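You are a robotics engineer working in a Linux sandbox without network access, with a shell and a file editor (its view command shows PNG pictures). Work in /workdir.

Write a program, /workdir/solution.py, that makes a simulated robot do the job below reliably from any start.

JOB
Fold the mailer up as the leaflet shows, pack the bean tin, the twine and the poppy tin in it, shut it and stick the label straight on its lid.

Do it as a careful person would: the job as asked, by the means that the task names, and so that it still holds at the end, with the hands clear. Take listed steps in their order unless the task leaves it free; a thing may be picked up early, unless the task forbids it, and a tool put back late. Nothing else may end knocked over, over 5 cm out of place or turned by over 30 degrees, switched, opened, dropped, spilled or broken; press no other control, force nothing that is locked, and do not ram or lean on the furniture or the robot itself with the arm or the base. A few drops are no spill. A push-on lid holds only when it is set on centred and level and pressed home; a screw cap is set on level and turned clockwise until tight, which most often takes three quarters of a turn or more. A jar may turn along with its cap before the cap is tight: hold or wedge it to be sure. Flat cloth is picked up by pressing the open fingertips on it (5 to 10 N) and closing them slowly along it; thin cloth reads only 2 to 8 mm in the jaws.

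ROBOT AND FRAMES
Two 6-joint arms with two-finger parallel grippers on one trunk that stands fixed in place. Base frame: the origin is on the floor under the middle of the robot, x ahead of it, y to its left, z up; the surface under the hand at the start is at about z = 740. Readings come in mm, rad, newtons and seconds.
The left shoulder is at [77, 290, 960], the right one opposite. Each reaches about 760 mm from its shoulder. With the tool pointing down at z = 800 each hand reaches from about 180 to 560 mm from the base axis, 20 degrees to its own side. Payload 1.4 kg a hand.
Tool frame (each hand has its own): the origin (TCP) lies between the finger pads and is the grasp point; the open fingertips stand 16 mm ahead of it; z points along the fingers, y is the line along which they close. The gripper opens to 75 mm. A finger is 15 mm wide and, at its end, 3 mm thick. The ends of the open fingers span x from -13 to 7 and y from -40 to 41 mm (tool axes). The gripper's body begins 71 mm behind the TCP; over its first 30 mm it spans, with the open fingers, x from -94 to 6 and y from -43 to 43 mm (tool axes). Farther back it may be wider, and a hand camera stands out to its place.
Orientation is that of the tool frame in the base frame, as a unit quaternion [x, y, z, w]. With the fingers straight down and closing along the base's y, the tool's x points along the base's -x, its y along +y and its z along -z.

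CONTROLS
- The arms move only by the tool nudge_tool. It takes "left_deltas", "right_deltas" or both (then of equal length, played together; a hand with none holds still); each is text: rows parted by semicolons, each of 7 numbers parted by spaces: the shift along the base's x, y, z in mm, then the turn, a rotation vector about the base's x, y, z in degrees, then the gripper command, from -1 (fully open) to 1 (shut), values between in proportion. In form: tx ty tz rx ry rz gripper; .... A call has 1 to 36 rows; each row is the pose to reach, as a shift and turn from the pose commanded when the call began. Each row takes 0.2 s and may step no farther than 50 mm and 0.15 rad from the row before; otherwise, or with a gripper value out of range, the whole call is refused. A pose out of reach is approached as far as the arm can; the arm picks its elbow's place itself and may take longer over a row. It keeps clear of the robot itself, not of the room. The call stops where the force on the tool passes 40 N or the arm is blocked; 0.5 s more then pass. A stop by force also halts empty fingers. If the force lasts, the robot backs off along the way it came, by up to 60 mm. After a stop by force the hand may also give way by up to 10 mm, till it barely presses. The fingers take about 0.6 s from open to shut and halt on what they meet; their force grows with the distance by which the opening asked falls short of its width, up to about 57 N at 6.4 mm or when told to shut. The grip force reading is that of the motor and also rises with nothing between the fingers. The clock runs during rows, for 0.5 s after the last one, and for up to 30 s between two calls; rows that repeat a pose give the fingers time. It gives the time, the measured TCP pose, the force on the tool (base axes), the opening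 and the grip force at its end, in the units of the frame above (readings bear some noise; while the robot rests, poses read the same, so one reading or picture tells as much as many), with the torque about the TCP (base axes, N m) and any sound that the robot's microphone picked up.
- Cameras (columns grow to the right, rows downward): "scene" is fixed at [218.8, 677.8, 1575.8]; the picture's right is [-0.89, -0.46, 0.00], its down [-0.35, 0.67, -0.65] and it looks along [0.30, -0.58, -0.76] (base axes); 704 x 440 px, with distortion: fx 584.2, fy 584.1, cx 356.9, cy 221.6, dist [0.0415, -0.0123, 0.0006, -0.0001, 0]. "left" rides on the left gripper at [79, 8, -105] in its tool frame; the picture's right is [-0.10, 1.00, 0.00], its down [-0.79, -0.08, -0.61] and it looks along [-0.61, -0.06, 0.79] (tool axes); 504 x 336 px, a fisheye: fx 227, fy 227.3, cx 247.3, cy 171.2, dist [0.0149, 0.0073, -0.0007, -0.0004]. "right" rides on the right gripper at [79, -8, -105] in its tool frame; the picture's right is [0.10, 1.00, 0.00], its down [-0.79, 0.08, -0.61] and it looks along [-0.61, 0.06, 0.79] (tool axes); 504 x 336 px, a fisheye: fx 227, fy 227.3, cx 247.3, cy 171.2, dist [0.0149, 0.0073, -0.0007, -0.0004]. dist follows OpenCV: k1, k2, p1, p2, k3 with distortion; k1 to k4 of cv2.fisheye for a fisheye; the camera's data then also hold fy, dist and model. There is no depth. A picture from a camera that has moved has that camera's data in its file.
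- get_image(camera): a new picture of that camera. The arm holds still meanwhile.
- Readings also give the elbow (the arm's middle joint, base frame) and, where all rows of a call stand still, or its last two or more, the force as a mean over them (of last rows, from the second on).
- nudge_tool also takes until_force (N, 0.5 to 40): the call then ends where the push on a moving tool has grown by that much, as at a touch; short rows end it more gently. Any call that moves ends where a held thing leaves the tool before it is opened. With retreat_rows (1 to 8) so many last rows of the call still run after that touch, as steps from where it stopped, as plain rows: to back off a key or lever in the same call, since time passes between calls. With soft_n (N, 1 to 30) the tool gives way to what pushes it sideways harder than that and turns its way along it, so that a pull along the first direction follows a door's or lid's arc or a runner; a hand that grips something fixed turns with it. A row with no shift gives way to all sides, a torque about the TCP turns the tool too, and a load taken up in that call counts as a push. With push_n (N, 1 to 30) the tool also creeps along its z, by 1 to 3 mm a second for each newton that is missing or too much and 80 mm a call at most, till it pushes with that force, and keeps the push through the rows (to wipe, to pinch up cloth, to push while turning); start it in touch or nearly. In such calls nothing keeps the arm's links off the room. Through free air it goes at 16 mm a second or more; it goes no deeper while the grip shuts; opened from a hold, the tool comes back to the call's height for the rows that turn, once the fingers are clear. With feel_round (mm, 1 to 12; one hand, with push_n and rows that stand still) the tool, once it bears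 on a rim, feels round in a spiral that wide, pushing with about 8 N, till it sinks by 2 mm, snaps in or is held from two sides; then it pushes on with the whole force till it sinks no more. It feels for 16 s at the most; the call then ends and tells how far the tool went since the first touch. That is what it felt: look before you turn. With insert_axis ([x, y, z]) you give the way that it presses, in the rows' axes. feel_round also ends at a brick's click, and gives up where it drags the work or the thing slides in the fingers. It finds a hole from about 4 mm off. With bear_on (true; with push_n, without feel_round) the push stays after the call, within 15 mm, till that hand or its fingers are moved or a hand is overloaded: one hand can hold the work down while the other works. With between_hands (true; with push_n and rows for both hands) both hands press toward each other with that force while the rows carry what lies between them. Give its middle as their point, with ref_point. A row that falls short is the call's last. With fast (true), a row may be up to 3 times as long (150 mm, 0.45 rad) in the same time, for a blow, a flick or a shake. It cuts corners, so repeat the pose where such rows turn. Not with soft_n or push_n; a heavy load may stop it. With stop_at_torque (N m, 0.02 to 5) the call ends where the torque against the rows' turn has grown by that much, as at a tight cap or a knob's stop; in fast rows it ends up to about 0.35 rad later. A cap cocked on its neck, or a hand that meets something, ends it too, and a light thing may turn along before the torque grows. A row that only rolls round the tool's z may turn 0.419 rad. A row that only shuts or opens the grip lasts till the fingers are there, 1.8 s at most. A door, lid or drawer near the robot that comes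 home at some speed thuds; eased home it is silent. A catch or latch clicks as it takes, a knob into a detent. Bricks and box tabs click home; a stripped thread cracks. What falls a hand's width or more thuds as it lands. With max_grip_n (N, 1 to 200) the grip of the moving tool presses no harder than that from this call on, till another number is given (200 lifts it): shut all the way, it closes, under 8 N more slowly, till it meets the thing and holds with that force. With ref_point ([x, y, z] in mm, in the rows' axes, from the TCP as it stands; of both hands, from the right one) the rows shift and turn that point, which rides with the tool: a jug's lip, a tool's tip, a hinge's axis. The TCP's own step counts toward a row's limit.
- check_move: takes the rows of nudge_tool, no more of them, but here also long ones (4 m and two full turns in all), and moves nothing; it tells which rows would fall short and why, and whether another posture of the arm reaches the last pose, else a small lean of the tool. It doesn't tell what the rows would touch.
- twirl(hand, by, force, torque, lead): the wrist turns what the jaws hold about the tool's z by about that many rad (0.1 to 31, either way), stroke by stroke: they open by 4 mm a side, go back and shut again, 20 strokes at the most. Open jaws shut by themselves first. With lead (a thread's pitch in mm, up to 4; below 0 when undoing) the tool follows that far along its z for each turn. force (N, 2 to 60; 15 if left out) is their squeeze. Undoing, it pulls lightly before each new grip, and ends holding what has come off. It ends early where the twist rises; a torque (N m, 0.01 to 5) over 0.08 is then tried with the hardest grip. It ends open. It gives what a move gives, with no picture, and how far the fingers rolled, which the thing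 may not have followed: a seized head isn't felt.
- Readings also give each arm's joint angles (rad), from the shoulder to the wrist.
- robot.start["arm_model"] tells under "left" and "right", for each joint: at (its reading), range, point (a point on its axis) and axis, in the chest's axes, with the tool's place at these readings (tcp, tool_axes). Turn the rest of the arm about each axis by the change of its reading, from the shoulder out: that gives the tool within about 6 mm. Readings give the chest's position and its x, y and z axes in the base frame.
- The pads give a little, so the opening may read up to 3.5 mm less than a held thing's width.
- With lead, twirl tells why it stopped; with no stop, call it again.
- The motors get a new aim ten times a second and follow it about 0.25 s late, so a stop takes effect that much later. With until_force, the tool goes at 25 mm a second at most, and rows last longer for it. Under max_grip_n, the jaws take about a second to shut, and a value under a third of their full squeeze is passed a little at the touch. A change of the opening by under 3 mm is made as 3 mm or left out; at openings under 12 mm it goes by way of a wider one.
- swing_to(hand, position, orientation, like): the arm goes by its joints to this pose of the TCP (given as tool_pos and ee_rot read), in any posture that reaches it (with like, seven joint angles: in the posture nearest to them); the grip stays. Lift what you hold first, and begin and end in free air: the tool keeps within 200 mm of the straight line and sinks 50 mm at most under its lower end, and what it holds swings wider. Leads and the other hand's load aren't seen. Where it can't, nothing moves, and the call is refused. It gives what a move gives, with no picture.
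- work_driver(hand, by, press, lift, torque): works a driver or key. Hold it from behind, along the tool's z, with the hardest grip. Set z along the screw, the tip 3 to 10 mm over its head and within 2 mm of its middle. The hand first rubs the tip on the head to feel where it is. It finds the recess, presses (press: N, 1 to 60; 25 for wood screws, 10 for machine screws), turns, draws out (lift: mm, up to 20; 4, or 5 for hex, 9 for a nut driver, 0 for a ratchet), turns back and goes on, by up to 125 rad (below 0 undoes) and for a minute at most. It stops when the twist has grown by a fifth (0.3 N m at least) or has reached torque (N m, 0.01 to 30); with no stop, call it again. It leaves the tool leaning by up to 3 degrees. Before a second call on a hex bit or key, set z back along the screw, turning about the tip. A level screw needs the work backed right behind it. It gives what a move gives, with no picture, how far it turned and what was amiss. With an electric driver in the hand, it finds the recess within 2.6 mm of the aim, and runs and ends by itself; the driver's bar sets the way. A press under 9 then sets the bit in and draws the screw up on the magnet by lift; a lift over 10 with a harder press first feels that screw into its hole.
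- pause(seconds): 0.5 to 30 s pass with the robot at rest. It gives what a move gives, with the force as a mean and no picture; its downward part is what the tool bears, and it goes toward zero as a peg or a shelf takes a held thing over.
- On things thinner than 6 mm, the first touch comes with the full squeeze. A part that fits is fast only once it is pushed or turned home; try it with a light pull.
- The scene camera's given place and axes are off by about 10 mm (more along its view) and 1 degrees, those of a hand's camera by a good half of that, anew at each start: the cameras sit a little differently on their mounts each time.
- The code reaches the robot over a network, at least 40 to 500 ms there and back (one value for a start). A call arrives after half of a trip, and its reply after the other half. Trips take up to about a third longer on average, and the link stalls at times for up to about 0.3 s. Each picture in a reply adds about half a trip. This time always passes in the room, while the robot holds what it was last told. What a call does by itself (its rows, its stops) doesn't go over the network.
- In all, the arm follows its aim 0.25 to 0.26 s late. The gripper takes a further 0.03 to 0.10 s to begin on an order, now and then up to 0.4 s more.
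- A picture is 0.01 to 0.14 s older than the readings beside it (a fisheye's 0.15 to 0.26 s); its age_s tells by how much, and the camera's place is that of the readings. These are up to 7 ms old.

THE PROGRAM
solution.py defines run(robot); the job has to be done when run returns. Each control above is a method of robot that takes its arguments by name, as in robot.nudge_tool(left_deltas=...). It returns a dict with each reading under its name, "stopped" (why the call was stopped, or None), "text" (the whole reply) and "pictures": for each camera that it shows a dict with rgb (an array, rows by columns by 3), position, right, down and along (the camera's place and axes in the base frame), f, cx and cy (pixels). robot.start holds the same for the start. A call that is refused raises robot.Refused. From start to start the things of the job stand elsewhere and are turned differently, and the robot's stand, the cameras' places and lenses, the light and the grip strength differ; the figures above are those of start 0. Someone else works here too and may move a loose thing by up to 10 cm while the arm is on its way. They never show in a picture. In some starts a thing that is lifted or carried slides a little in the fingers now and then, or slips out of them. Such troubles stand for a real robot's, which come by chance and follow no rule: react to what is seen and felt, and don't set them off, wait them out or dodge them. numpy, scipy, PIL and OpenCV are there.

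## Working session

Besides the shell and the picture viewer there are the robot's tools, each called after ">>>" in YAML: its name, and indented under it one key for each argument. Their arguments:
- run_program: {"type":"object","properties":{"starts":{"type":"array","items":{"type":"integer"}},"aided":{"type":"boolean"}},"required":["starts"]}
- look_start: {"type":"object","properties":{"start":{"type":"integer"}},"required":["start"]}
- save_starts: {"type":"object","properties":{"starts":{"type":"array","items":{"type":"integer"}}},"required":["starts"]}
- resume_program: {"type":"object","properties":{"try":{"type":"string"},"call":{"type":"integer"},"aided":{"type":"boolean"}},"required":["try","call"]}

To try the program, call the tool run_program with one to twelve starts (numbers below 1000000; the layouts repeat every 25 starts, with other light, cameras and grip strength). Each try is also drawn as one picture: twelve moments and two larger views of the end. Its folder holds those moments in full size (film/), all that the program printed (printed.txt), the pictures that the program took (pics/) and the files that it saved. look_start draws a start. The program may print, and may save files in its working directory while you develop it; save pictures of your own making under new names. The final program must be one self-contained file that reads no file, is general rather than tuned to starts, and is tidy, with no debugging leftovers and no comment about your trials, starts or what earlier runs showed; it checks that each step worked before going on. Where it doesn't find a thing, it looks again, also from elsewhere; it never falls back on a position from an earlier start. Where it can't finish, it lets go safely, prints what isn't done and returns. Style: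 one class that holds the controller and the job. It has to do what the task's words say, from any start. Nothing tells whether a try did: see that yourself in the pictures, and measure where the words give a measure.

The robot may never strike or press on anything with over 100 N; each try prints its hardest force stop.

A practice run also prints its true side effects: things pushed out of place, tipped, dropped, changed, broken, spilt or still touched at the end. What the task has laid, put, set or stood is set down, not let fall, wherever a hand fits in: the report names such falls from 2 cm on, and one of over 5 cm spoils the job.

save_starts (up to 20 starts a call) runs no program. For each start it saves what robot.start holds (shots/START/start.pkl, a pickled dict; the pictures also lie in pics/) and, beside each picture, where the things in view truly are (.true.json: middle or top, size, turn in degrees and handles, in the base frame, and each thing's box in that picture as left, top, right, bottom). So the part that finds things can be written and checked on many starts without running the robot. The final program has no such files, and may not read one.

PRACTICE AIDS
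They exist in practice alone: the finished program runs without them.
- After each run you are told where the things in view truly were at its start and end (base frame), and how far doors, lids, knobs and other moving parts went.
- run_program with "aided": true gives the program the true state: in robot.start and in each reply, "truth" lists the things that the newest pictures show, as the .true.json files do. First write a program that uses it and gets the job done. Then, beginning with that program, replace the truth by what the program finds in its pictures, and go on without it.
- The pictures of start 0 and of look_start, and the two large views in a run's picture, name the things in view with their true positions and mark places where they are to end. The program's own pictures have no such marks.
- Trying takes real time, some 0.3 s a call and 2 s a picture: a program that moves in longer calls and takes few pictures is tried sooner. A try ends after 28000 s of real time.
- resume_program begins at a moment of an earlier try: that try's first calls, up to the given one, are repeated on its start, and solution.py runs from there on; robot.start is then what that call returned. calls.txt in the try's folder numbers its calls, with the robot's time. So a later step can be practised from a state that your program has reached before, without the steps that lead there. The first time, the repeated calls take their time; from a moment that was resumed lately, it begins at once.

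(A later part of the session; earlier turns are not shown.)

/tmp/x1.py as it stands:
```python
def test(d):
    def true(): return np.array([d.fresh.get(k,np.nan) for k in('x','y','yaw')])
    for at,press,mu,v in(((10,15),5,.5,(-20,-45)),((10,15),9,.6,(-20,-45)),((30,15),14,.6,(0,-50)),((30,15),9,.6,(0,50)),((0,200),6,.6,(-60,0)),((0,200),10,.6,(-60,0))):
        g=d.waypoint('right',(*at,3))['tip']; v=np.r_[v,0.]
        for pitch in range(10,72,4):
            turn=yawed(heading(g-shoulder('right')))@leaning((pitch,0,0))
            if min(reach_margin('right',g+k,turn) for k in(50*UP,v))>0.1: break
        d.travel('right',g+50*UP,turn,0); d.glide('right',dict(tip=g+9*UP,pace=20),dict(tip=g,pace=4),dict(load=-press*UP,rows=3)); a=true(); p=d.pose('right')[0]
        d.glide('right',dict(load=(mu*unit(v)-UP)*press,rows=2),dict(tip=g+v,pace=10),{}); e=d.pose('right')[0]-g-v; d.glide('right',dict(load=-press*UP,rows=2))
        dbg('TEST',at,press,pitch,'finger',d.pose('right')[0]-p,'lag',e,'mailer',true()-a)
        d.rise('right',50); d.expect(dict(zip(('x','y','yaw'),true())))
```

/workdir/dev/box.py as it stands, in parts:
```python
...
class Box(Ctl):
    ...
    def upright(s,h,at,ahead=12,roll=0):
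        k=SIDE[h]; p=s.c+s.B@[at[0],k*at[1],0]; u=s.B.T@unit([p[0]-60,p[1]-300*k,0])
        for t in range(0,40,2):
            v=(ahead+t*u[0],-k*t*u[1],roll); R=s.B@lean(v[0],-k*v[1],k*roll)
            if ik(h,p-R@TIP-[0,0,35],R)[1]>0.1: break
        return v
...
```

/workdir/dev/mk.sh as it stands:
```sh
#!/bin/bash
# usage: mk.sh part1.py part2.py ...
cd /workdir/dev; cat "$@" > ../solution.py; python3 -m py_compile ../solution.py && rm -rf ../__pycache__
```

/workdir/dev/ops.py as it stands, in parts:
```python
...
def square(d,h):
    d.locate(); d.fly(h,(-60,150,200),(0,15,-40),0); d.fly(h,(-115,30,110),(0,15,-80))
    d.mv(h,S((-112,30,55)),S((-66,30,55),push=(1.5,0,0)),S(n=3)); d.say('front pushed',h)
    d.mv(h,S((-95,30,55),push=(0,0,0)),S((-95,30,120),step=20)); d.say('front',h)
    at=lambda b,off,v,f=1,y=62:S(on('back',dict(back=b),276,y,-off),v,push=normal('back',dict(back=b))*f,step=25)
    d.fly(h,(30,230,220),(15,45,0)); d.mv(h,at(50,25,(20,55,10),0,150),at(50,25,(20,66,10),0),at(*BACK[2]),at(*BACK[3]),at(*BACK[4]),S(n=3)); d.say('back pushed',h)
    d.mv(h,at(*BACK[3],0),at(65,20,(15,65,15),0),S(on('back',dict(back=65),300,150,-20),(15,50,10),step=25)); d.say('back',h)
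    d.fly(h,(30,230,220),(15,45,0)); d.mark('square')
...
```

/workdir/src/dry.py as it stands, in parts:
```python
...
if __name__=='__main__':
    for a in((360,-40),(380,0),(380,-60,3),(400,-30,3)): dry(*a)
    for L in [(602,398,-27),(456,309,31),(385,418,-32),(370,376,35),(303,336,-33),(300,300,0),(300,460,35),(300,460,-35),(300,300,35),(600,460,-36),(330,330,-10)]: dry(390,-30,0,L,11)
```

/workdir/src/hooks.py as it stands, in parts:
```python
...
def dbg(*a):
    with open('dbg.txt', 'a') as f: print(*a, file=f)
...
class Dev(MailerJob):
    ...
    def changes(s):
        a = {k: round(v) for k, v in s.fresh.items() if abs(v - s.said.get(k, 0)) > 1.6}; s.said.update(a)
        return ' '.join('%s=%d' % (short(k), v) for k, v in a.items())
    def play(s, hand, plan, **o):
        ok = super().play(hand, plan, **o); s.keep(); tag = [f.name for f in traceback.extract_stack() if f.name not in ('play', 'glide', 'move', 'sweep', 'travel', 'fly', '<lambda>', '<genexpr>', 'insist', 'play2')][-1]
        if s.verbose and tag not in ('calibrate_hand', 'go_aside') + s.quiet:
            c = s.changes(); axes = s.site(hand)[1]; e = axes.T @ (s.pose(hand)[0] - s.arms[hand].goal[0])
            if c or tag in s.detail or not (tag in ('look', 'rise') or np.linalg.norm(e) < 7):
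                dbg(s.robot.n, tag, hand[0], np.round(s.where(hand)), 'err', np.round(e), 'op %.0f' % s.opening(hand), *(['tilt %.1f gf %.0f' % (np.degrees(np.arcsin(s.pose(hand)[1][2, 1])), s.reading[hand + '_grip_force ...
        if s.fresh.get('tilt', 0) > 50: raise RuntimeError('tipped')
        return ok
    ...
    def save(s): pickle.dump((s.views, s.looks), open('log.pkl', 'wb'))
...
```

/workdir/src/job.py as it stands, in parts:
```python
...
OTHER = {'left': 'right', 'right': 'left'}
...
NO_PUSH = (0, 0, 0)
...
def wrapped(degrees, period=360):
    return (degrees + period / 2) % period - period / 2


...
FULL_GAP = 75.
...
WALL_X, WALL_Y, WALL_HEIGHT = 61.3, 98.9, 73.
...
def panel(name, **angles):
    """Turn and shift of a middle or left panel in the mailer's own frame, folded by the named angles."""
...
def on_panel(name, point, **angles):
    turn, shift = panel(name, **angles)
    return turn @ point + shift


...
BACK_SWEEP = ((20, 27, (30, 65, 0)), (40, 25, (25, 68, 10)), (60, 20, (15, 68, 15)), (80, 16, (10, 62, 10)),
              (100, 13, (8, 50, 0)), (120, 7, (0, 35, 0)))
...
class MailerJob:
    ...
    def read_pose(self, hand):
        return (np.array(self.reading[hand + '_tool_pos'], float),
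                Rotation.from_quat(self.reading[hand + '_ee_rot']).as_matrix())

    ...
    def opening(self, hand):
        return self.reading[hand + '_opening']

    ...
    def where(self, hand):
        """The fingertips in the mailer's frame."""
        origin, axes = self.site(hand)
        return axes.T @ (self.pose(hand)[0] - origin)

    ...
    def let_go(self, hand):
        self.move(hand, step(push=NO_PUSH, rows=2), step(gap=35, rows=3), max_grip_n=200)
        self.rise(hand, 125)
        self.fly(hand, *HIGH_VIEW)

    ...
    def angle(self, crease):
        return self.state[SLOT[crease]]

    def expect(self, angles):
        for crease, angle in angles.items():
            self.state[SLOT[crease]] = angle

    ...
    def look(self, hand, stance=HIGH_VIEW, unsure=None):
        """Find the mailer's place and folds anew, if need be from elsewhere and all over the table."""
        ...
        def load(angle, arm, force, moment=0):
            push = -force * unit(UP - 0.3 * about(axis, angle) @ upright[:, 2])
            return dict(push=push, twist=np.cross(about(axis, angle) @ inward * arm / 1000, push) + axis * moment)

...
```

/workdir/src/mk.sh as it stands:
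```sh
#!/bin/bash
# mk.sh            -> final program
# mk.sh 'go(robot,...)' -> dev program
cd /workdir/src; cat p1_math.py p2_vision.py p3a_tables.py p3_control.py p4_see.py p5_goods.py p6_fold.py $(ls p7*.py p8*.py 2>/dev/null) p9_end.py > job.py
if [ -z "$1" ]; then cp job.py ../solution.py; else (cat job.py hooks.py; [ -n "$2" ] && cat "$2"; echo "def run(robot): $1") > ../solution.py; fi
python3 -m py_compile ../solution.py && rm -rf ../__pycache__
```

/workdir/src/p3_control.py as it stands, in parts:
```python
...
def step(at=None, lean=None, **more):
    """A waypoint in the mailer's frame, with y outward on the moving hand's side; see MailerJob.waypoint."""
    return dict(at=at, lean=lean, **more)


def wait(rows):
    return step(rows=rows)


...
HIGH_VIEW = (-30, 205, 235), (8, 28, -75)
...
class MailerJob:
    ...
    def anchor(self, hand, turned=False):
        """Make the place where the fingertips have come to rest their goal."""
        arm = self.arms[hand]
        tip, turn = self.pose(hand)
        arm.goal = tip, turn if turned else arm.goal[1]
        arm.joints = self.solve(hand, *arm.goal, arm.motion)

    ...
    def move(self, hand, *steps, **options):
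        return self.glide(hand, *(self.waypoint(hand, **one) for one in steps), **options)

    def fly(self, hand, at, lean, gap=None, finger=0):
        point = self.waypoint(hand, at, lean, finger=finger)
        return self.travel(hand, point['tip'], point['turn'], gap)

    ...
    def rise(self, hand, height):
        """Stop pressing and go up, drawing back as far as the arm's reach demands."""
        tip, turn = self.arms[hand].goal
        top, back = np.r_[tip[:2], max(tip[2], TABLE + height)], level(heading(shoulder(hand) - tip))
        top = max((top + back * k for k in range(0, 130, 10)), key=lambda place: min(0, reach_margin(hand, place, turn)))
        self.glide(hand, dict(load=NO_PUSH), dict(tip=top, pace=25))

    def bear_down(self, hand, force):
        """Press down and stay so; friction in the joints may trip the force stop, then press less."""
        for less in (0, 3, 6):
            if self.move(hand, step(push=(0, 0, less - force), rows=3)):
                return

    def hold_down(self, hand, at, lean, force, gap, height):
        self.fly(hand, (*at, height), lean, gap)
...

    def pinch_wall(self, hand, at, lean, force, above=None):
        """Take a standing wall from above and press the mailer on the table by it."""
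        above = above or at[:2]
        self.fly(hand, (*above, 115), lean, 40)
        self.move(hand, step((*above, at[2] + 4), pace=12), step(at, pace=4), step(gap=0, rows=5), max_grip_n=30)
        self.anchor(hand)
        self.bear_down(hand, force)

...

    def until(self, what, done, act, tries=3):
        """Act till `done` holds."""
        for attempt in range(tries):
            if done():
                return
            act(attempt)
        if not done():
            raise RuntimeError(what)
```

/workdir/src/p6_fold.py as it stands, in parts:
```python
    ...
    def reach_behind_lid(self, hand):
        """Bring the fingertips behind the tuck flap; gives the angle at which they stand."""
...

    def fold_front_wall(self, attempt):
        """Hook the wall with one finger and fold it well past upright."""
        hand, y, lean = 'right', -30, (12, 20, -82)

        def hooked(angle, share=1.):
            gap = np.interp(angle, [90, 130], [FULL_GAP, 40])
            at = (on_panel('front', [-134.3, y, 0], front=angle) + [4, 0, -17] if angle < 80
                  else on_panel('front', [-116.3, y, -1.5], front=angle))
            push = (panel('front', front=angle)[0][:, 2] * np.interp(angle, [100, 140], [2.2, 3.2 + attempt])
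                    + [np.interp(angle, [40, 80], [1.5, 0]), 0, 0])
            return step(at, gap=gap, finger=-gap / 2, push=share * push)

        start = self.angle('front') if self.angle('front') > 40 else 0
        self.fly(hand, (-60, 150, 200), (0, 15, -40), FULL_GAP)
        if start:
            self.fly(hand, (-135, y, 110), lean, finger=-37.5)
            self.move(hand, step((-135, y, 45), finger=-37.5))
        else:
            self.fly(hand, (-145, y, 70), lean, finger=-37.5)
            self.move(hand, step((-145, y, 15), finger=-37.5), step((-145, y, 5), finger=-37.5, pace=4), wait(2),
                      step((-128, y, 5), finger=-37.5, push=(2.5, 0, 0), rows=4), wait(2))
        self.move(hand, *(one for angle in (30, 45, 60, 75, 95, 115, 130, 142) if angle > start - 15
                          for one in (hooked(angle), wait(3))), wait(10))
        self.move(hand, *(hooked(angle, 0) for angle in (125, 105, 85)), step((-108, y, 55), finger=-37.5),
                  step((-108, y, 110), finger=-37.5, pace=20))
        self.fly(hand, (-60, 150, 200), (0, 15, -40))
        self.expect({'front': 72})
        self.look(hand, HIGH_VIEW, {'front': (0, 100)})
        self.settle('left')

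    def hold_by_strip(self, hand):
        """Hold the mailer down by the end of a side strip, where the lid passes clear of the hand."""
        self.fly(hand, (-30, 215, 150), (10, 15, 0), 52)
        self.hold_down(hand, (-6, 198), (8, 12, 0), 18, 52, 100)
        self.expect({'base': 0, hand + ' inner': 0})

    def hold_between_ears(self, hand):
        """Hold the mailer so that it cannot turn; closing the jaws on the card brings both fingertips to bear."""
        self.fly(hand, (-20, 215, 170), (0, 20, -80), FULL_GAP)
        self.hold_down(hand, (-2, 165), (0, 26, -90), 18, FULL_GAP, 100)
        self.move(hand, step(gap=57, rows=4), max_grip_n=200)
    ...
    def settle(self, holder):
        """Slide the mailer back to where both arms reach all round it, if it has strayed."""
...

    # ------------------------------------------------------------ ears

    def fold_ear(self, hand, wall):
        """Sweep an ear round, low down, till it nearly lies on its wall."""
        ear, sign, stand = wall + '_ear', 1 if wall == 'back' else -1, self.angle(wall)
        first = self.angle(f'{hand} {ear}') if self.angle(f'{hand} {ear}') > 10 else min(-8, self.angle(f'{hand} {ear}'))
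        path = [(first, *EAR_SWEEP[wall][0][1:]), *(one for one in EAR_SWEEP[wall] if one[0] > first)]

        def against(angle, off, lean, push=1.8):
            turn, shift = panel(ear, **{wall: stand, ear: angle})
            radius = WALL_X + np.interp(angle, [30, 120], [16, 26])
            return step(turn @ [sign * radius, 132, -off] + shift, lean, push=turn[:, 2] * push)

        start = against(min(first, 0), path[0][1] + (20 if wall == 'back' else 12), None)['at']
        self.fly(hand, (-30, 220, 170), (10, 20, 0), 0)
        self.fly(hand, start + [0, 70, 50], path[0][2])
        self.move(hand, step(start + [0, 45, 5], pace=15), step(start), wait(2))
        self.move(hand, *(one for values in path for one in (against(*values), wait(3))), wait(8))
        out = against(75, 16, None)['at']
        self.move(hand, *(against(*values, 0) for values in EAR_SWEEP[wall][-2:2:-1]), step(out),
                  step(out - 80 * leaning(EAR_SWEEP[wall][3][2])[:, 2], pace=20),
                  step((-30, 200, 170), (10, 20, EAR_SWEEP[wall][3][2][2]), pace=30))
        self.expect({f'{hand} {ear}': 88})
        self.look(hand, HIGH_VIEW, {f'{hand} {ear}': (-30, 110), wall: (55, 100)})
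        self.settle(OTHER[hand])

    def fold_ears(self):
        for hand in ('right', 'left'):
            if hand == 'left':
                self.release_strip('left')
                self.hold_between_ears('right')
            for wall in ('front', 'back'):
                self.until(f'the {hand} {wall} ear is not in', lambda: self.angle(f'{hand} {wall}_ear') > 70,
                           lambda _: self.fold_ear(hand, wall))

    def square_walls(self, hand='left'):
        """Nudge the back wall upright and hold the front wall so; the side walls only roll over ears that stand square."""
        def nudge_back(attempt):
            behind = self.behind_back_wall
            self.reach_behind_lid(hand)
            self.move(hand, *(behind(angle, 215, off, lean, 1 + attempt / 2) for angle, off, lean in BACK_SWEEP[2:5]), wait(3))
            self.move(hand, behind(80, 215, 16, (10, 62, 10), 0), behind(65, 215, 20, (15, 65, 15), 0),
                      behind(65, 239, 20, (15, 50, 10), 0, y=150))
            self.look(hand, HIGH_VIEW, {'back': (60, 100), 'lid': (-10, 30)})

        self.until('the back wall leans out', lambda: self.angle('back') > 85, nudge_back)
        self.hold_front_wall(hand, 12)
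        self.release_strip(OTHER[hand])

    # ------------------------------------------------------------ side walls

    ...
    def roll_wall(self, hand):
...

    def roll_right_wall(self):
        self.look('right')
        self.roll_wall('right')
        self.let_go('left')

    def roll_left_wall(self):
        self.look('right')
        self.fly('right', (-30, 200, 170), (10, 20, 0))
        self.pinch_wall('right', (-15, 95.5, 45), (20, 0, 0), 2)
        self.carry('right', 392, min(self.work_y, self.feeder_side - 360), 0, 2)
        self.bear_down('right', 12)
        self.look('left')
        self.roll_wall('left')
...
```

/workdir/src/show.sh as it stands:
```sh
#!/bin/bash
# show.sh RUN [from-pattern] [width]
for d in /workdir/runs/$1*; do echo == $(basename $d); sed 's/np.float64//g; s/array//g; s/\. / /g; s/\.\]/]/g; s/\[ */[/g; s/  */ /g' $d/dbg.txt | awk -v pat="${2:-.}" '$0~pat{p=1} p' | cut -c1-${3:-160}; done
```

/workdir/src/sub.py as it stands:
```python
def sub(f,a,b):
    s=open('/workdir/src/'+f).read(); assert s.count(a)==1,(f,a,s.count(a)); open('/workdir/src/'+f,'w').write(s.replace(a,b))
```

View /workdir/runs/075_start5/film.png

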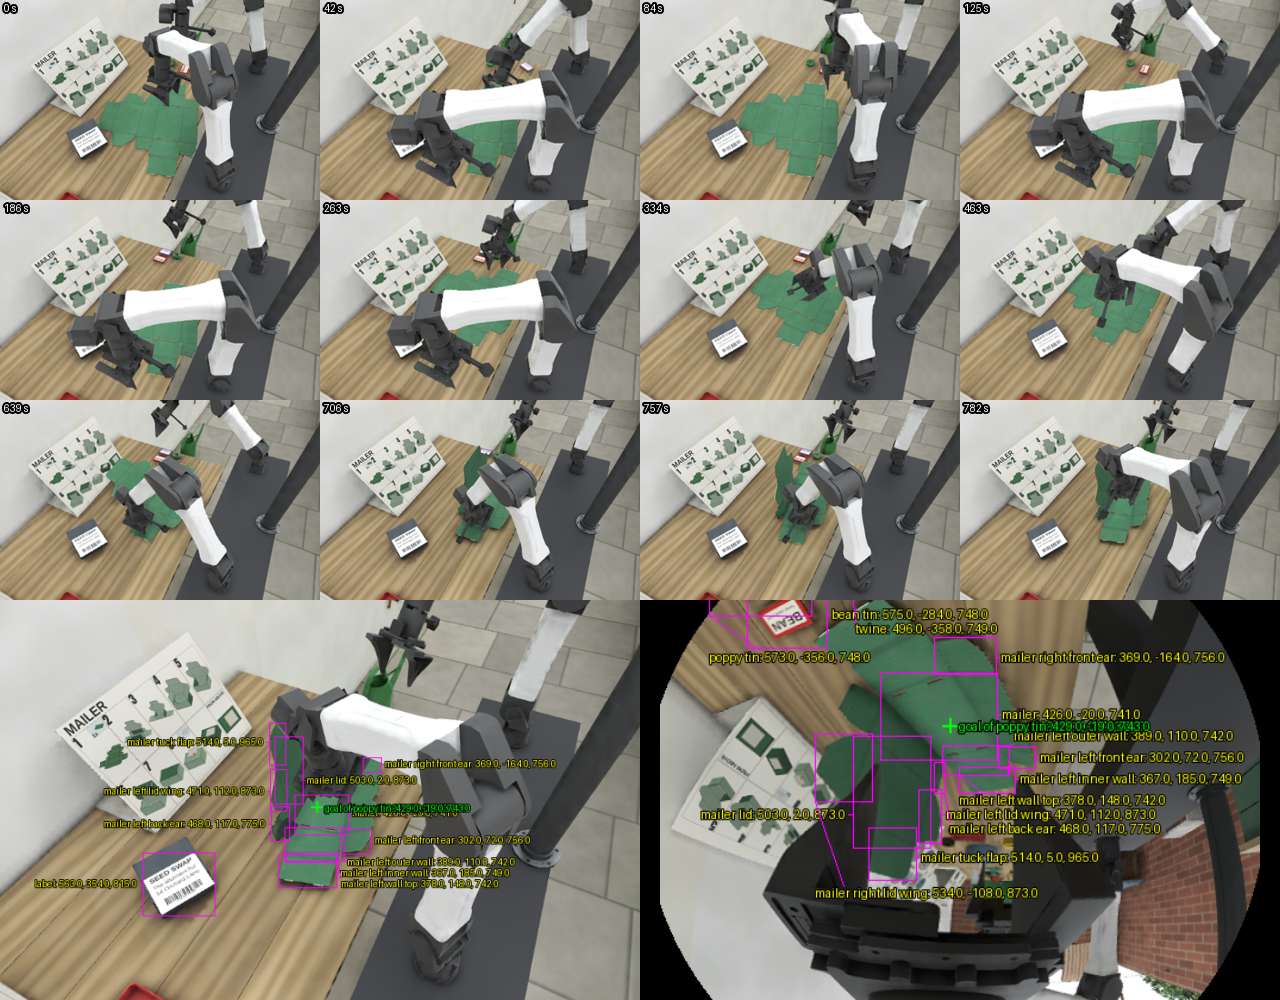

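```bash
cd /workdir; python3 - <<'E'
from PIL import Image
n=['355_right','356_left','367_right','368_left','378_right','379_left']
W=Image.new('RGB',(504*2,336*3))
for i,k in enumerate(n): W.paste(Image.open(f'runs/075_start5/pics/{k}.png'),(504*(i%2),336*(i//2)))
W.save('/tmp/a.png')
E
cat src/x1.py; grep -n "def leaning" -A12 src/p1_math.py; grep -n "^TIP\|^STIFF\|^FRICTION" src/p1_math.py
```

```text
def seen(d, hand):
    v = MailerJob.see(d, hand); v.doubt = 20, 0.08
    keep = d.state.copy()
    if 'x' in d.fresh: d.expect({k: d.fresh[k] for k in ('x', 'y', 'yaw')})
    fit = fit_edges([v], d.state, np.zeros(len(SLOT)), (30, 20, 14, 9, 5, 3, 3)); v = corrected(v, fit.camera)
    e, A = hand_camera(hand, d.errors(hand), np.zeros(3), np.eye(3)); R = v.axes @ A.T; tip = v.eye - R @ e
    o, B = d.site(hand); d.state = keep; g = d.opening(hand) / 2
    dbg('      cam %d %.2f' % (fit.found, fit.share), B.T @ (tip - R[:, 1] * g - o), B.T @ (tip + R[:, 1] * g - o), 'tilt %.1f' % np.degrees(np.arcsin(R[2, 1])))
def test(d):
    play = d.play
    def spy(hand, plan, **o):
        ok = play(hand, plan, **o)
        if d.watch and d.where(hand)[2] < 9: seen(d, hand)
        return ok
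    d.watch = True; d.__class__.play_ = None
    Dev.glide_ = None
    import types
    old = Dev.play
    def play2(s, hand, plan, **o):
        ok = old(s, hand, plan, **o)
        if s.watch and s.where(hand)[2] < 9: seen(s, hand)
        return ok
    Dev.play = play2
    d.look('right', LOW_VIEW)
    for hand, args in (('right', ((-134.3, 40), (1, 0), (0, 24, -90), 16, 73)), ('right', ((0, STRIP_END), (0, -1), (14, 0, 0), 16, 70.5)),
                       ('right', ((131.4, 123), (-1, 0), (0, -5, -90), 16, 70)), ('left', ((0, STRIP_END), (0, -1), (14, 0, 0), 16, 70.5))):
        d.fly(OTHER[hand], *HIGH_VIEW); dbg('-----', hand, args[0]); d.prise(hand, *args, -3.3); d.look(hand, LOW_VIEW)
63:def leaning(lean):
64-    """Tool axes for (ahead, inward, roll) of a left hand that points down; a matrix stays as it is."""
65-    if np.ndim(lean) == 2:
66-        return lean
67-    ahead, inward, roll = lean
68-    return about((-inward, -ahead, 0), 1) @ yawed(roll) @ np.diag([-1., 1, -1])
69-
70-
71-# ---------------------------------------------------------------- arms
72-
73-JOINT_LOW = np.array([-2.583, -1.536, 0.035, -1.536, 0.035, -2.059])
74-JOINT_HIGH = np.array([3.019, 2.059, 3.054, 1.536, 3.107, 2.059])
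75-JOINT_MIDDLE = np.array([0, 0.5, 1.5, 1, 1.57, 0])
76:STIFFNESS = np.array([80, 80, 80, 10, 10, 10.])             # N m / rad
77:FRICTION_LAG = np.array([9, 29, 20, 18, 17, 18]) * 1e-3     # by which a moving joint trails
78:FRICTION_BIAS = np.array([0, -4, -2, 0, 0, 0]) * 1e-3
83:TIP = np.array([-3, 0, 16.])                                # between the fingertips, in tool axes
```

View /tmp/a.png

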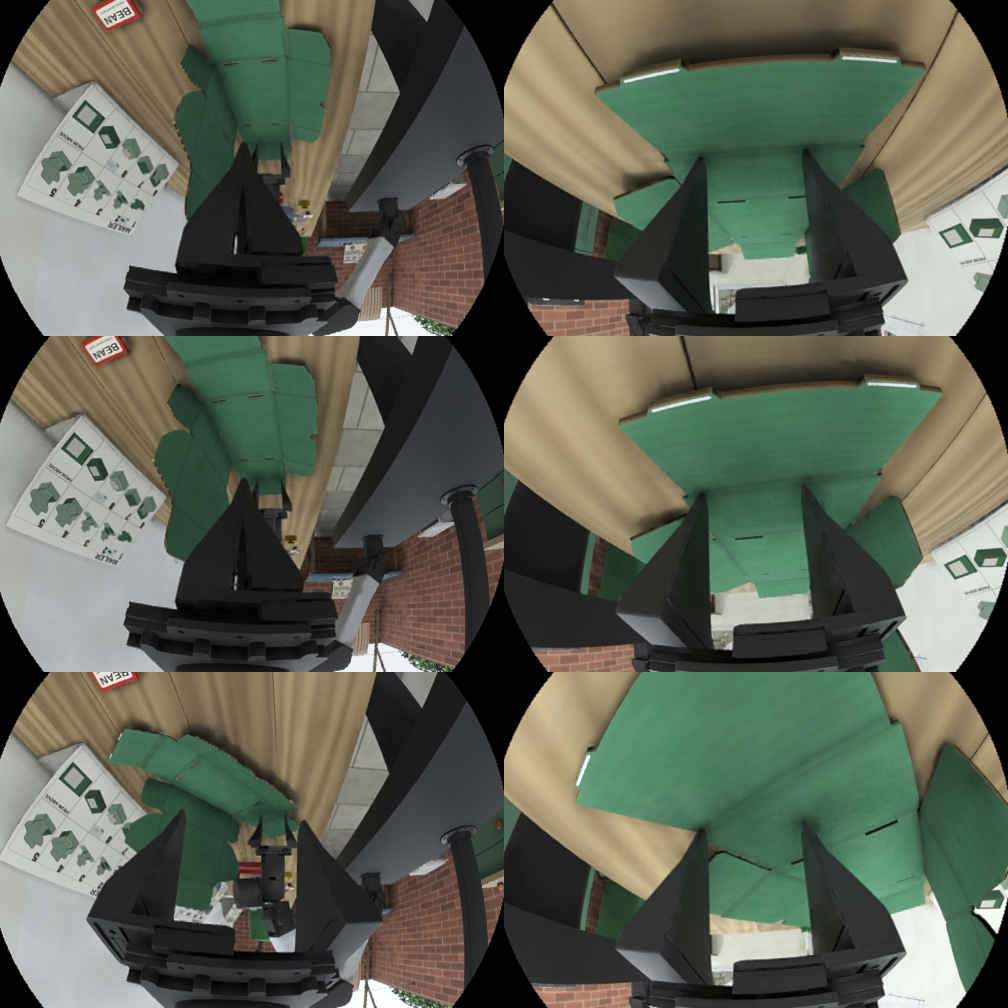

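```bash
cd /workdir/src
python3 - <<'E'
from sub import sub
s=open('p6_fold.py').read()
a=s.index("    def fold_front_wall(self"); b=s.index("    # ------------------------------------------------------------ ears")
s=s[:a]+'''    def fold_front_wall(self, attempt):
        """Hook the wall with one finger and fold it well past upright."""
        hand, y, lean = 'right', 15, (12, 20, -82)

        def hooked(angle, share=1.):
            gap = np.interp(angle, [30, 75], [FULL_GAP, 28])
            at = (on_panel('front', [-134.3, y, 0], front=angle) + [4, 0, -17] if angle < 80
                  else on_panel('front', [-116.3, y, -1.5], front=angle))
            push = (panel('front', front=angle)[0][:, 2] * np.interp(angle, [100, 140], [2.2, 3.2 + attempt])
                    + [np.interp(angle, [40, 80], [1.5, 0]), 0, 0])
            return step(at, (np.interp(angle, [75, 115], [12, 26]), *lean[1:]), gap=gap, finger=-gap / 2, push=share * push)

        start = self.angle('front') if self.angle('front') > 40 else 0
        self.fly(hand, (-90, 150, 200), (10, 20, -70), FULL_GAP)
        if start:
            self.fly(hand, (-135, y, 110), lean, finger=-37.5)
            self.move(hand, step((-135, y, 45), finger=-37.5))
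        else:
            self.fly(hand, (-145, y, 70), lean, finger=-37.5)
            self.move(hand, step((-145, y, 15), finger=-37.5), step((-145, y, 5), finger=-37.5, pace=4), wait(2),
                      step((-128, y, 5), finger=-37.5, push=(2.5, 0, 0), rows=4), wait(2))
        self.move(hand, *(one for angle in (30, 45, 60, 75, 95, 115, 130, 138) if angle > start - 15
                          for one in (hooked(angle), wait(3))), wait(10))
        self.move(hand, *(hooked(angle, 0) for angle in (125, 105, 85)), step((-108, y, 55), lean, gap=60, finger=-30),
                  step((-115, y, 110), finger=-30, pace=20))
        self.fly(hand, (-90, 150, 200), (10, 20, -70))
        self.expect({'front': 70})
        self.look(hand, HIGH_VIEW, {'front': (0, 100)})

    def raise_front_wall(self):
        """The other hand holds the base in line with the push; anywhere else the mailer would turn about it."""
        self.hold_down('left', (32, 20), (-18, 18, -90), 14, 0, 130)
        self.expect({'base': 0})
        self.look('right', HIGH_VIEW, {'back': (0, 40)})
        self.until('the front wall does not stand', lambda: self.angle('front') > 60, self.fold_front_wall)
        self.rise('left', 150)

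    def raise_back_wall(self):
        """The other hand holds the end of the side strip, where the lid passes clear of it."""
        self.fly('left', (-30, 215, 150), (10, 15, 0), 52)
        self.hold_down('left', (-6, 198), (8, 12, 0), 18, 52, 100)
        self.expect({'left inner': 0})
        self.look('right', HIGH_VIEW, {'back': (0, 40)})
        self.until('the back wall does not stand', lambda: self.angle('back') > 81, self.fold_back_wall)
        self.rise('left', 100)
        self.expect({'left inner': 13})
        self.fly('left', *HIGH_VIEW)

    def hold_front_wall(self, hand, y=None):
        """Hold the mailer by its front wall, and that wall upright, at a place where the other arm reaches all round."""
        top = on_panel('front', [-128, 55, 0], front=self.angle('front'))[0]
        x, y = 388, self.work_y if y is None else y

        def there():
            return abs(self.angle('x') - x) < 12 and abs(self.angle('y') - y) < 20 and abs(wrapped(self.angle('yaw'))) < 4

        def carry(_):
            self.carry(hand, x, y, 0, 3)
            self.bear_down(hand, 12)
            self.look(OTHER[hand])

        self.fly(hand, (-70, 190, 170), (0, 15, -80), 50)
        self.fly(hand, (top, 55, 115), (0, 20, -90))
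        self.move(hand, step((top, 55, 52), pace=12), step((-WALL_X, 55, 48), pace=5, gap=0), wait(4), max_grip_n=40)
        self.anchor(hand)
        self.bear_down(hand, 12)
        self.expect({'front': 90})
        self.look(OTHER[hand], HIGH_VIEW, {'front': (50, 100)})
        self.until('the mailer cannot be slid into place', there, carry)

    def release_front_wall(self, hand):
        self.move(hand, step(push=NO_PUSH, rows=2), step(gap=55, rows=4), max_grip_n=200)
        self.rise(hand, 125)
        self.look(hand, HIGH_VIEW, {'front': (50, 100)})

'''+s[b:]
a=s.index("    def fold_ears(self"); b=s.index("    # ------------------------------------------------------------ side walls")
s=s[:a]+'''    def fold_ears(self):
        for hand in ('left', 'right'):
            self.hold_front_wall(OTHER[hand])
            for wall in ('front', 'back'):
                self.until(f'the {hand} {wall} ear is not in', lambda: self.angle(f'{hand} {wall}_ear') > 70,
                           lambda _: self.fold_ear(hand, wall))
            if hand == 'left':
                self.release_front_wall('right')

    def square_back_wall(self, hand):
        """Nudge the back wall upright; a side wall only rolls over ears that stand square."""
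        def nudge(attempt):
            behind = self.behind_back_wall
            self.reach_behind_lid(hand)
            self.move(hand, *(behind(angle, 215, off, lean, 1 + attempt / 2) for angle, off, lean in BACK_SWEEP[2:5]), wait(3))
            self.move(hand, behind(80, 215, 16, (10, 62, 10), 0), behind(65, 215, 20, (15, 65, 15), 0),
                      behind(65, 239, 20, (15, 50, 10), 0, y=150))
            self.look(hand, HIGH_VIEW, {'back': (60, 100), 'lid': (-10, 30)})

        self.until('the back wall leans out', lambda: self.angle('back') > 84, nudge)

'''+s[b:]
a=s.index("    def roll_right_wall(self")
s=s[:a]+'''    def roll_right_wall(self):
        self.square_back_wall('right')
        self.roll_wall('right')
        self.release_front_wall('left')

    def roll_left_wall(self):
        self.hold_front_wall('right', min(self.work_y, self.feeder_side - 360))
        self.square_back_wall('left')
        self.roll_wall('left')
        self.carry('right', 390, -35, 0, 3)
        self.release_front_wall('right')
'''
open('p6_fold.py','w').write(s)
sub('p6_fold.py', """        self.settle(OTHER[hand])
""", "")
s=open('p3_control.py').read()
a=s.index("    def pinch_wall(self"); b=s.index("    def until(self")
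s=s[:a]+s[b:]
open('p3_control.py','w').write(s)
E
cat p7_pack.py p9_end.py
```

```text
    # ------------------------------------------------------------ packing

    def in_mailer(self, name):
        origin, axes = self.site('left')
        return bool(np.all(np.abs(axes.T @ (self.things[name].place - origin))[:2] < (WALL_X, WALL_Y)))

    def put_in(self, name):
        hand, (pitch, turn, gap, path) = 'right', PACKING[name]
        beside, end = (-50, 250, 160), np.array(path[-1])
        self.pick(name, [pitch])
        self.rise(hand, 150)
        for at in (beside, (-10, end[1], 135)):
            if self.holding():
                self.fly(hand, at, turn)
        if self.holding():
            self.move(hand, *(step(at, pace=15 if at[2] > 40 else 4) for at in path), step(push=(0, 0, -2), rows=3))
            arrived = self.holding()
            self.move(hand, step(gap=gap, rows=4), step(push=NO_PUSH), step(end - 40 * turn[:, 2], pace=8),
                      step(end - 140 * turn[:, 2], pace=20), max_grip_n=200)
            self.fly(hand, beside, turn)
            self.things[name] = Record(place=self.waypoint(hand, end)['tip'], yaw=0)
            if arrived:
                return
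        self.fly(hand, beside, turn)
        if not self.search(name):
            self.things[name] = Record(place=self.state[:3], yaw=0)

    def pack(self):
        self.park('left')
        for name in GOODS:
            self.look('right')
            self.until(f'the {name} is not in the mailer', lambda: self.in_mailer(name), lambda _: self.put_in(name), 5)

    # ------------------------------------------------------------ wings, tuck flap and lid

    def on_lid(self, name, **angles):
        """Turn and shift of a part of the lid, with the other creases as they stand."""
        return panel(name, **{'back': self.angle('back'), 'lid': self.angle('lid'), **angles})

    def fold_wing(self, hand):
        """Sweep the wing round with one finger, then pinch it flat on the lid."""
        def against(angle, radius, gap, push, off):
            turn, shift = self.on_lid('wing', wing=angle)
            lean = [np.interp(angle, [25, 110], ends) for ends in ((5, 0), (60, 72), (-85, -90))]
            return step(turn @ [LID_X + 56, 87.2 + radius, -off] + shift, lean, gap=gap, finger=-gap / 2, push=push * turn[:, 2])

        turn, shift = self.on_lid('lid')
        flat, beside, lean = turn @ [190, 50, 3] + shift, ((0, 250, 160), (10, 40, -75)), (5, 60, -85)
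        self.fly(hand, *beside, FULL_GAP)
        self.fly(hand, (90, 185, 130), lean, finger=-37.5)
        self.move(hand, against(0, 48, FULL_GAP, 0, 25), *(one for values in WING_SWEEP for one in (against(*values), wait(3))))
        self.move(hand, step(flat, gap=15, push=NO_PUSH, rows=4), step(gap=0, rows=4), max_grip_n=20)
        self.move(hand, step(flat - [12, 0, 0], gap=60, rows=4), step(flat + [-15, 60, 0], pace=12),
                  step(flat + [-15, 130, 20], lean, pace=20), max_grip_n=200)
        self.fly(hand, *beside)
        self.expect({hand + ' wing': 93})
        self.look(hand, HIGH_VIEW, {hand + ' wing': (0, 110), 'lid': (-15, 25)})

    def fold_wings(self):
        for hand in ('right', 'left'):
            self.look(OTHER[hand])
            self.hold_front_wall(OTHER[hand], 8)
            self.look(hand)
            self.until(f'the {hand} wing is not in', lambda: self.angle(hand + ' wing') > 80, lambda _: self.fold_wing(hand))
            self.let_go(OTHER[hand])

    def fold_tuck(self, hand='left'):
        """Pinch the flap from above and turn it down toward the robot."""
        def gripping(angle, out=0, press=4):
            lid = np.interp(angle, [65, 102], [self.angle('lid'), -14])
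            turn = pitched(self.angle('back') + lid + angle - 90) @ leaning((0, 35, -90))
            flap, shift = self.on_lid('tuck', lid=lid, tuck=angle)
            return step(flap @ [TUCK_X + 30, 15, 0] + shift - out * turn[:, 2], turn, push=-press * UP,
                        twist=np.cross(-0.03 * flap[:, 0], -press * UP))

        start = max(0, self.angle('tuck'))
        self.fly(hand, (-20, 220, 290), (10, 45, -85), 45)
        self.move(hand, {**gripping(start, 70, 0), 'pace': 25}, gripping(start, 0, 0), step(gap=0, rows=5), max_grip_n=20)
        self.move(hand, *(one for angle in (start, 20, 45, 70, 90, 102) if angle >= start for one in (gripping(angle), wait(3))))
        self.move(hand, wait(5), gripping(80, 0, 3), gripping(65, 0, 2), gripping(58, 0, 0), step(gap=45, rows=3),
                  {**gripping(58, 80, 0), 'pace': 20}, max_grip_n=200)
        self.expect({'tuck': 54})
        self.look(hand, HIGH_VIEW, {'tuck': (0, 90), 'lid': (-15, 25)})

    def swing_lid_shut(self, hand='left', y=-14):
        """With one finger behind the lid and one on the flap, steer the flap inside the front wall; then press the lid home."""
        def tool(pitch):
            return pitched(pitch) @ leaning((0, 25, -90))

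        def straddling(lid, tuck, radius, gap, pitch, on_flap, on_lid=0, off=1.5):
            (flap, shift), cover = self.on_lid('tuck', lid=lid, tuck=tuck), self.on_lid('lid', lid=lid)[0]
            return step(flap @ [TUCK_X + radius, y, -off] + shift, tool(pitch), gap=gap, finger=-gap / 2,
                        push=on_flap * (flap[:, 2] if tuck > 90 else -cover[:, 0]) + on_lid * cover[:, 2])

        def pressing(lid, radius, gap, pitch, push):
            cover, shift = self.on_lid('lid', lid=lid)
            return step(cover @ [LID_X + radius, y, -1.5] + shift, tool(pitch), gap=gap, finger=gap / 2, push=push * cover[:, 2], rows=3)

        lid, tuck = self.angle('lid'), self.angle('tuck')
        pitch = max(12, 0.55 * lid)
        self.fly(hand, (-30, 120, 280), (10, 35, -85), 64)
        self.move(hand, {**straddling(lid, tuck, 42, 64, pitch + 3, 0, off=45), 'pace': 25}, straddling(lid, tuck, 42, 64, pitch, 0, off=8))
        self.arms[hand].extra, lid = np.zeros(3), lid + 4
        for values in ((lid - 4, tuck + 8, 42, 64, pitch, 1), (lid, 90, 42, 62, pitch, 1.8), (lid, 106, 44, 54, pitch, 2.2),
                       (lid, 118, 46, 44, pitch, 2, 0.7), (lid, 135, 46, 33, pitch, 1, 0.5), (lid, 135, 46, 33, pitch, 1, 0.5),
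                       (lid + 4, 114, 44, 44, pitch + 2, 1.5, 0.7), *(one for one in LID_SWING if one[0] > lid + 8)):
            self.insist(hand, straddling(*values))
        for values in LID_PRESS:
            self.move(hand, pressing(*values), wait(3))
        self.move(hand, wait(10), *(pressing(angle, 90, FULL_GAP, 3, 0) for angle in (90, 80, 55)))
        self.rise(hand, 200)
        self.expect({'lid': 90, 'tuck': 90, 'left wing': 90, 'right wing': 90})
        self.look(hand, HIGH_VIEW, {'lid': (10, 92), 'tuck': (50, 110)})

    def shut(self):
        self.fly('right', (-70, 270, 170), (10, 20, -75))
        self.look('left')
        self.until('the tuck flap is not folded', lambda: self.angle('tuck') > 42, lambda _: self.fold_tuck())
        self.until('the lid does not stay shut', lambda: self.angle('lid') > 85, lambda _: self.swing_lid_shut(), 5)

    # ------------------------------------------------------------ the job

    def stages(self):
        return [('making room', self.prepare), ('breaking the creases', self.break_creases),
                ('the back wall', self.raise_back_wall), ('the front wall', self.raise_front_wall),
                ('the ears', self.fold_ears), ('squaring the walls', self.square_walls),
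                ('the right wall', self.roll_right_wall), ('the left wall', self.roll_left_wall),
                ('packing', self.pack), ('the wings', self.fold_wings), ('shutting the lid', self.shut),
                ('the label', self.stick_label)]

    def withdraw(self):
        """Open both hands and take them up and away."""
        for hand in HANDS:
            try:
                self.glide(hand, dict(load=NO_PUSH, rows=2), dict(gap=max(self.opening(hand), 40), rows=4), max_grip_n=200)
                self.rise(hand, 200)
            except (RuntimeError, self.robot.Refused) as trouble:
                print(f'The {hand} hand could not withdraw: {trouble}')

    def work(self):
        stages = self.stages()
        try:
            while stages:
                stages[0][1]()
                del stages[0]
        except (RuntimeError, self.robot.Refused) as trouble:
            print(f'Stopped: {trouble}. Not done: {", ".join(name for name, _ in stages)}.')
            self.withdraw()


def run(robot):
    MailerJob(robot).work()
```

```bash
cd /workdir/src; python3 - <<'E'
from sub import sub
sub('p7_pack.py', """            self.look(OTHER[hand])
            self.hold_front_wall(OTHER[hand], 8)
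            self.look(hand)
""", """            self.look(OTHER[hand])
            self.hold_front_wall(OTHER[hand], -35)
""")
sub('p7_pack.py', "self.let_go(OTHER[hand])", "self.release_front_wall(OTHER[hand])")
sub('p9_end.py', """                ('the back wall', self.raise_back_wall), ('the front wall', self.raise_front_wall),
                ('the ears', self.fold_ears), ('squaring the walls', self.square_walls),
                ('the right wall', self.roll_right_wall), ('the left wall', self.roll_left_wall),
""", """                ('the front wall', self.raise_front_wall), ('the back wall', self.raise_back_wall),
                ('the ears', self.fold_ears), ('the right wall', self.roll_right_wall), ('the left wall', self.roll_left_wall),
""")
sub('dry.py', "L,11)", "L,10)")
sub('dry.py', "for a in((360,-40),", "for a in((346,-40),(410,-30,5),")
sub('hooks.py', "'op %.0f' % s.opening(hand),", "'op %.0f' % s.opening(hand), *(['F', np.round(axes.T @ s.reading[hand + '_force'])] if np.abs(s.arms[hand].load[:3]).max() > 6 else []),")
E
./mk.sh; python3 dry.py 2>&1 | head -5; ./mk.sh "go(robot,'074_start5/break_creases|074_start2/break_creases',first='raise_front_wall',limit=2400)"
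```

```text
(346, -40, 0) 279 2905 prise r trunk 5; fold_front_wall r trunk 10; rise l j4 0; fold_tuck l tilt 5; fold_tuck l span 0; swing_lid_shut l tilt 3; swing_lid_shut l span 0
Traceback (most recent call last):
  File "/workdir/src/dry.py", line 39, in <module>
    for a in((346,-40),(410,-30,5),(380,0),(380,-60,3),(400,-30,3)): dry(*a)
                                                                     ~~~^^^^
```

```bash
cd /workdir/src; python3 - <<'E'
from sub import sub
sub('p6_fold.py', "hand, y, lean = 'right', 15, (12, 20, -82)", "hand, y, lean = 'right', 15, (np.interp(self.angle('x'), [345, 360], [4, 12]), 20, -82)")
sub('p6_fold.py', "[75, 115], [12, 26])", "[75, 115], [lean[0], 26])")
sub('dry.py', "(410,-30,5),", "")
E
./mk.sh; python3 dry.py 2>&1 | head -4; ./mk.sh "go(robot,'074_start5/break_creases|074_start2/break_creases',first='raise_front_wall',limit=2400)"
```

```text
(346, -40, 0) 279 2905 prise r trunk 5; rise l j4 0; fold_tuck l tilt 5; fold_tuck l span 0; swing_lid_shut l tilt 3; swing_lid_shut l span 0
(380, 0, 0) 276 2900 prise r tilt 1; prise r j4 0; hold_down l j4 0; rise l tilt 1; fold_tuck l tilt 5; fold_tuck l span 0; swing_lid_shut l tilt 3; swing_lid_shut l span 0
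(380, -60, 3) 273 2890 hold_down l tilt 4; rise l j4 0; fold_tuck l tilt 5; fold_tuck l span 0; swing_lid_shut l tilt 3; swing_lid_shut l span 0
(400, -30, 3) 279 2915 prise r tilt 3; prise r span 0; prise r j4 0; hold_down l tilt 4; rise l j4 0; reach_behind_lid r span 0; reach_behind_lid r tilt 1; fold_back_wall r span 0; fold_tuck l tilt 5; fold_tuck l span 0; swing_lid_shut l tilt 3; swing_lid_shut l span 0
```

>>> resume_program:
  try: "074_start5"
  call: 282
  aided: true

```text
start 5: the program ran to its end; ended at 709 s after 39 calls; force stops 0; side effects: none; picture: runs/076_start5/film.png
truly, at the start (base frame, mm): mailer middle [338.0, 90.0, 741.0], turned -72.0 degrees; bean tin middle [409.0, -267.0, 748.0], turned -84.0 degrees; mailer inside top [342.0, 91.0, 743.0], turned -72.0 degrees; twine middle [505.0, -284.0, 749.0], turned -120.0 degrees; poppy tin middle [306.0, -339.0, 748.0], turned 155.0 degrees; label middle [563.0, 354.0, 815.0], turned -117.0 degrees; mailer right inner wall middle [404.0, -114.0, 741.0], turned to 0.0 degrees (shut 90.0, open 0.0); mailer front wall middle [245.0, 59.0, 741.0], turned to 0.0 degrees (shut 90.0, open 0.0); mailer right wall top middle [392.0, -77.0, 741.0], turned to 0.0 degrees (shut 90.0, open 0.0); mailer left outer wall middle [296.0, 218.0, 741.0], turned to 0.0 degrees (shut 90.0, open 0.0); mailer back wall middle [431.0, 120.0, 741.0], turned to -0.0 degrees (shut 90.0, open 0.0); mailer left front ear middle [208.0, 176.0, 741.0], turned to -0.0 degrees (shut 90.0, open 0.0); mailer right outer wall middle [380.0, -39.0, 741.0], turned to 0.0 degrees (shut 90.0, open 0.0); mailer right front ear middle [284.0, -57.0, 741.0], turned to -0.0 degrees (shut 90.0, open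 0.0); mailer left back ear middle [392.0, 236.0, 741.0], turned to 0.0 degrees (shut 90.0, open 0.0); mailer left wall top middle [284.0, 256.0, 741.0], turned to 0.0 degrees (shut 90.0, open 0.0)
truly, at the end (base frame, mm): mailer middle [519.0, -14.0, 742.0], turned -79.0 degrees; mailer inside top [523.0, -13.0, 743.0], turned -79.0 degrees; twine middle [496.0, -358.0, 749.0], turned -119.0 degrees; poppy tin middle [573.0, -356.0, 748.0], turned -180.0 degrees; label middle [563.0, 354.0, 815.0], turned -117.0 degrees; mailer front wall middle [438.0, -30.0, 771.0], turned to 54.6 degrees (shut 90.0, open 0.0); mailer left front ear middle [415.0, 91.0, 770.0], turned to -0.1 degrees (shut 90.0, open 0.0); mailer right front ear middle [462.0, -150.0, 770.0], turned to 0.3 degrees (shut 90.0, open 0.0); mailer left outer wall middle [493.0, 119.0, 742.0], turned to 0.1 degrees (shut 90.0, open 0.0); mailer back wall middle [610.0, 4.0, 760.0], turned to 29.5 degrees (shut 90.0, open 0.0); mailer right outer wall middle [545.0, -146.0, 742.0], turned to -0.0 degrees (shut 90.0, open 0.0); mailer left wall top middle [485.0, 158.0, 742.0], turned to -1.1 degrees (shut 90.0, open 0.0); mailer left back ear middle [586.0, 124.0, 759.0], turned to -0.0 degrees (shut 90.0, open 0.0); mailer right wall top middle [553.0, -185.0, 742.0], turned to -0.1 degrees (shut 90.0, open 0.0); mailer right back ear middle [633.0, -116.0, 759.0], turned to 0.1 degrees (shut 90.0, open 0.0); mailer left inner wall middle [478.0, 194.0, 754.0], turned to 21.8 degrees (shut 90.0, open 0.0)
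truly, parts that move: mailer right inner wall turns from 90 (shut) to 0 (open) degrees: 0 at the start, 0 to 51.7 on the way, 22.1 at the end; mailer front wall turns from 90 (shut) to 0 (open) degrees: 0 at the start, 0 to 90.2 on the way, 54.6 at the end; mailer right wall top turns from 90 (shut) to 0 (open) degrees: 0 at the start, -0.7 to 0.8 on the way, -0.1 at the end; mailer left outer wall turns from 90 (shut) to 0 (open) degrees: 0 at the start, 0 to 0.6 on the way, 0.1 at the end; mailer back wall turns from 90 (shut) to 0 (open) degrees: -0 at the start, -0 to 60.2 on the way, 29.5 at the end; mailer left front ear turns from 90 (shut) to 0 (open) degrees: -0 at the start, -0.1 to -0 on the way, -0.1 at the end; mailer right outer wall turns from 90 (shut) to 0 (open) degrees: 0 at the start, 0 to 0.3 on the way, -0 at the end; mailer right front ear turns from 90 (shut) to 0 (open) degrees: -0 at the start, -0 to 0.3 on the way, 0.3 at the end
Stopped: it found no way there; nothing moved. Not done: the front wall, the back wall, the ears, the right wall, the left wall, packing, the wings, shutting the lid, the label.
```

```bash
cd /workdir; src/show.sh 076 . 170
```

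```text
== 076_start5
283 hold_down l [86 -17 146] err [-1 -0 -3] op 0 back=20
284 hold_down l [33 21 4] err [1 1 1] op 0 x=404 tilt=0
289 LOOK r 383 0.86 back=18 | off: | 
 >> 293 ['stopped in row 36 (right hand): the held thing left the tool; the commanded pose is now the measured one']
294 fold_front_wall r [-13 24 33] err [-5 6 -10] op 28 front=74 x=445 yaw=4
295 fold_front_wall r [-77 16 120] err [8 -4 6] op 60 front=54 y=-34
300 LOOK r 300 0.79 front=56 | off: x-1 | 
 >> 304 ['right hand out of reach, approached as far as the arm can: row 28 (row 28: the arm would meet the other arm; short by 6.0 mm and 0.0 rad)']
304 fold_front_wall r [-18 19 47] err [0 0 0] op 28 front=66 back=26 x=494 y=-29 yaw=11
305 fold_front_wall r [-61 14 124] err [25 -6 10] op 60 front=54
311 LOOK r 290 0.85 front=56 | off: | 
 >> 313 ['right hand out of reach, approached as far as the arm can: row 3 (row 3: the arm would meet the other arm; short by 5.0 mm and 0.0 rad)']
314 fold_front_wall r [-83 39 59] err [15 18 8] op 75 x=498 y=-20
 >> 315 ['right hand out of reach, approached as far as the arm can: row 1 (row 1: the arm would meet the other arm; short by 11.0 mm and 0.035 rad)']
315 fold_front_wall r [-75 38 58] err [0 0 0] op 59 y=-18 yaw=9
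 >> 316 ['right hand out of reach, approached as far as the arm can: row 1 (row 1: the arm would meet the other arm; short by 18.0 mm and 0.052 rad)']
316 fold_front_wall r [-68 38 59] err [0 0 0] op 28 front=71
318 withdraw l [-28 45 14] err [26 19 11] op 40 front=66 back=29 x=504 y=-14
 >> 319 ['left hand out of reach, approached as far as the arm can: row 2 (row 2: the arm would meet the other arm; short by 24.0 mm and 0.017 rad)']
320 withdraw r [-65 37 57] err [3 -1 -2] op 40 front=57 x=511 y=-11 yaw=11
321 rise r [-79 32 170] err [-11 -6 -28] op 40 front=55
END 321 real 112
```

```bash
cd /workdir/src; cat > x2.py <<'E'
def test(d):
    def rep(t): dbg(t, 'F', np.round(d.reading['left_force']), 'at', np.round(d.where('left'), 1), 'below', np.round(d.read_pose('left')[0] - d.arms['left'].sent[0]))
    d.verbose = False
    d.fly('left', (32, 20, 130), (-18, 18, -90), 0); rep('air')
    d.move('left', step((32, 20, 12), pace=20), step((32, 20, 3), pace=4)); rep('down')
    d.bear_down('left', 14); rep('bear')
    d.fly('right', *HIGH_VIEW); rep('right moved')
    d.fly('right', (-90, 150, 200), (10, 20, -70), FULL_GAP); rep('right moved')
    d.look('right'); rep('looked')
    old = Dev.play
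    def play2(s, hand, plan, **o):
        for k in range(0, len(plan), 8):
            ok = old(s, hand, plan[k:k + 8], **o)
            if s.where('right')[2] < 70: rep('  r %s %s %s' % (np.round(s.where('right')), np.round(s.reading['right_force']), s.changes()))
        return ok
    Dev.play = play2
    d.fold_front_wall(0)
E
./mk.sh "go(robot,'074_start5/break_creases',extra=test,limit=600)" x2.py
```

```text
(no output)
```

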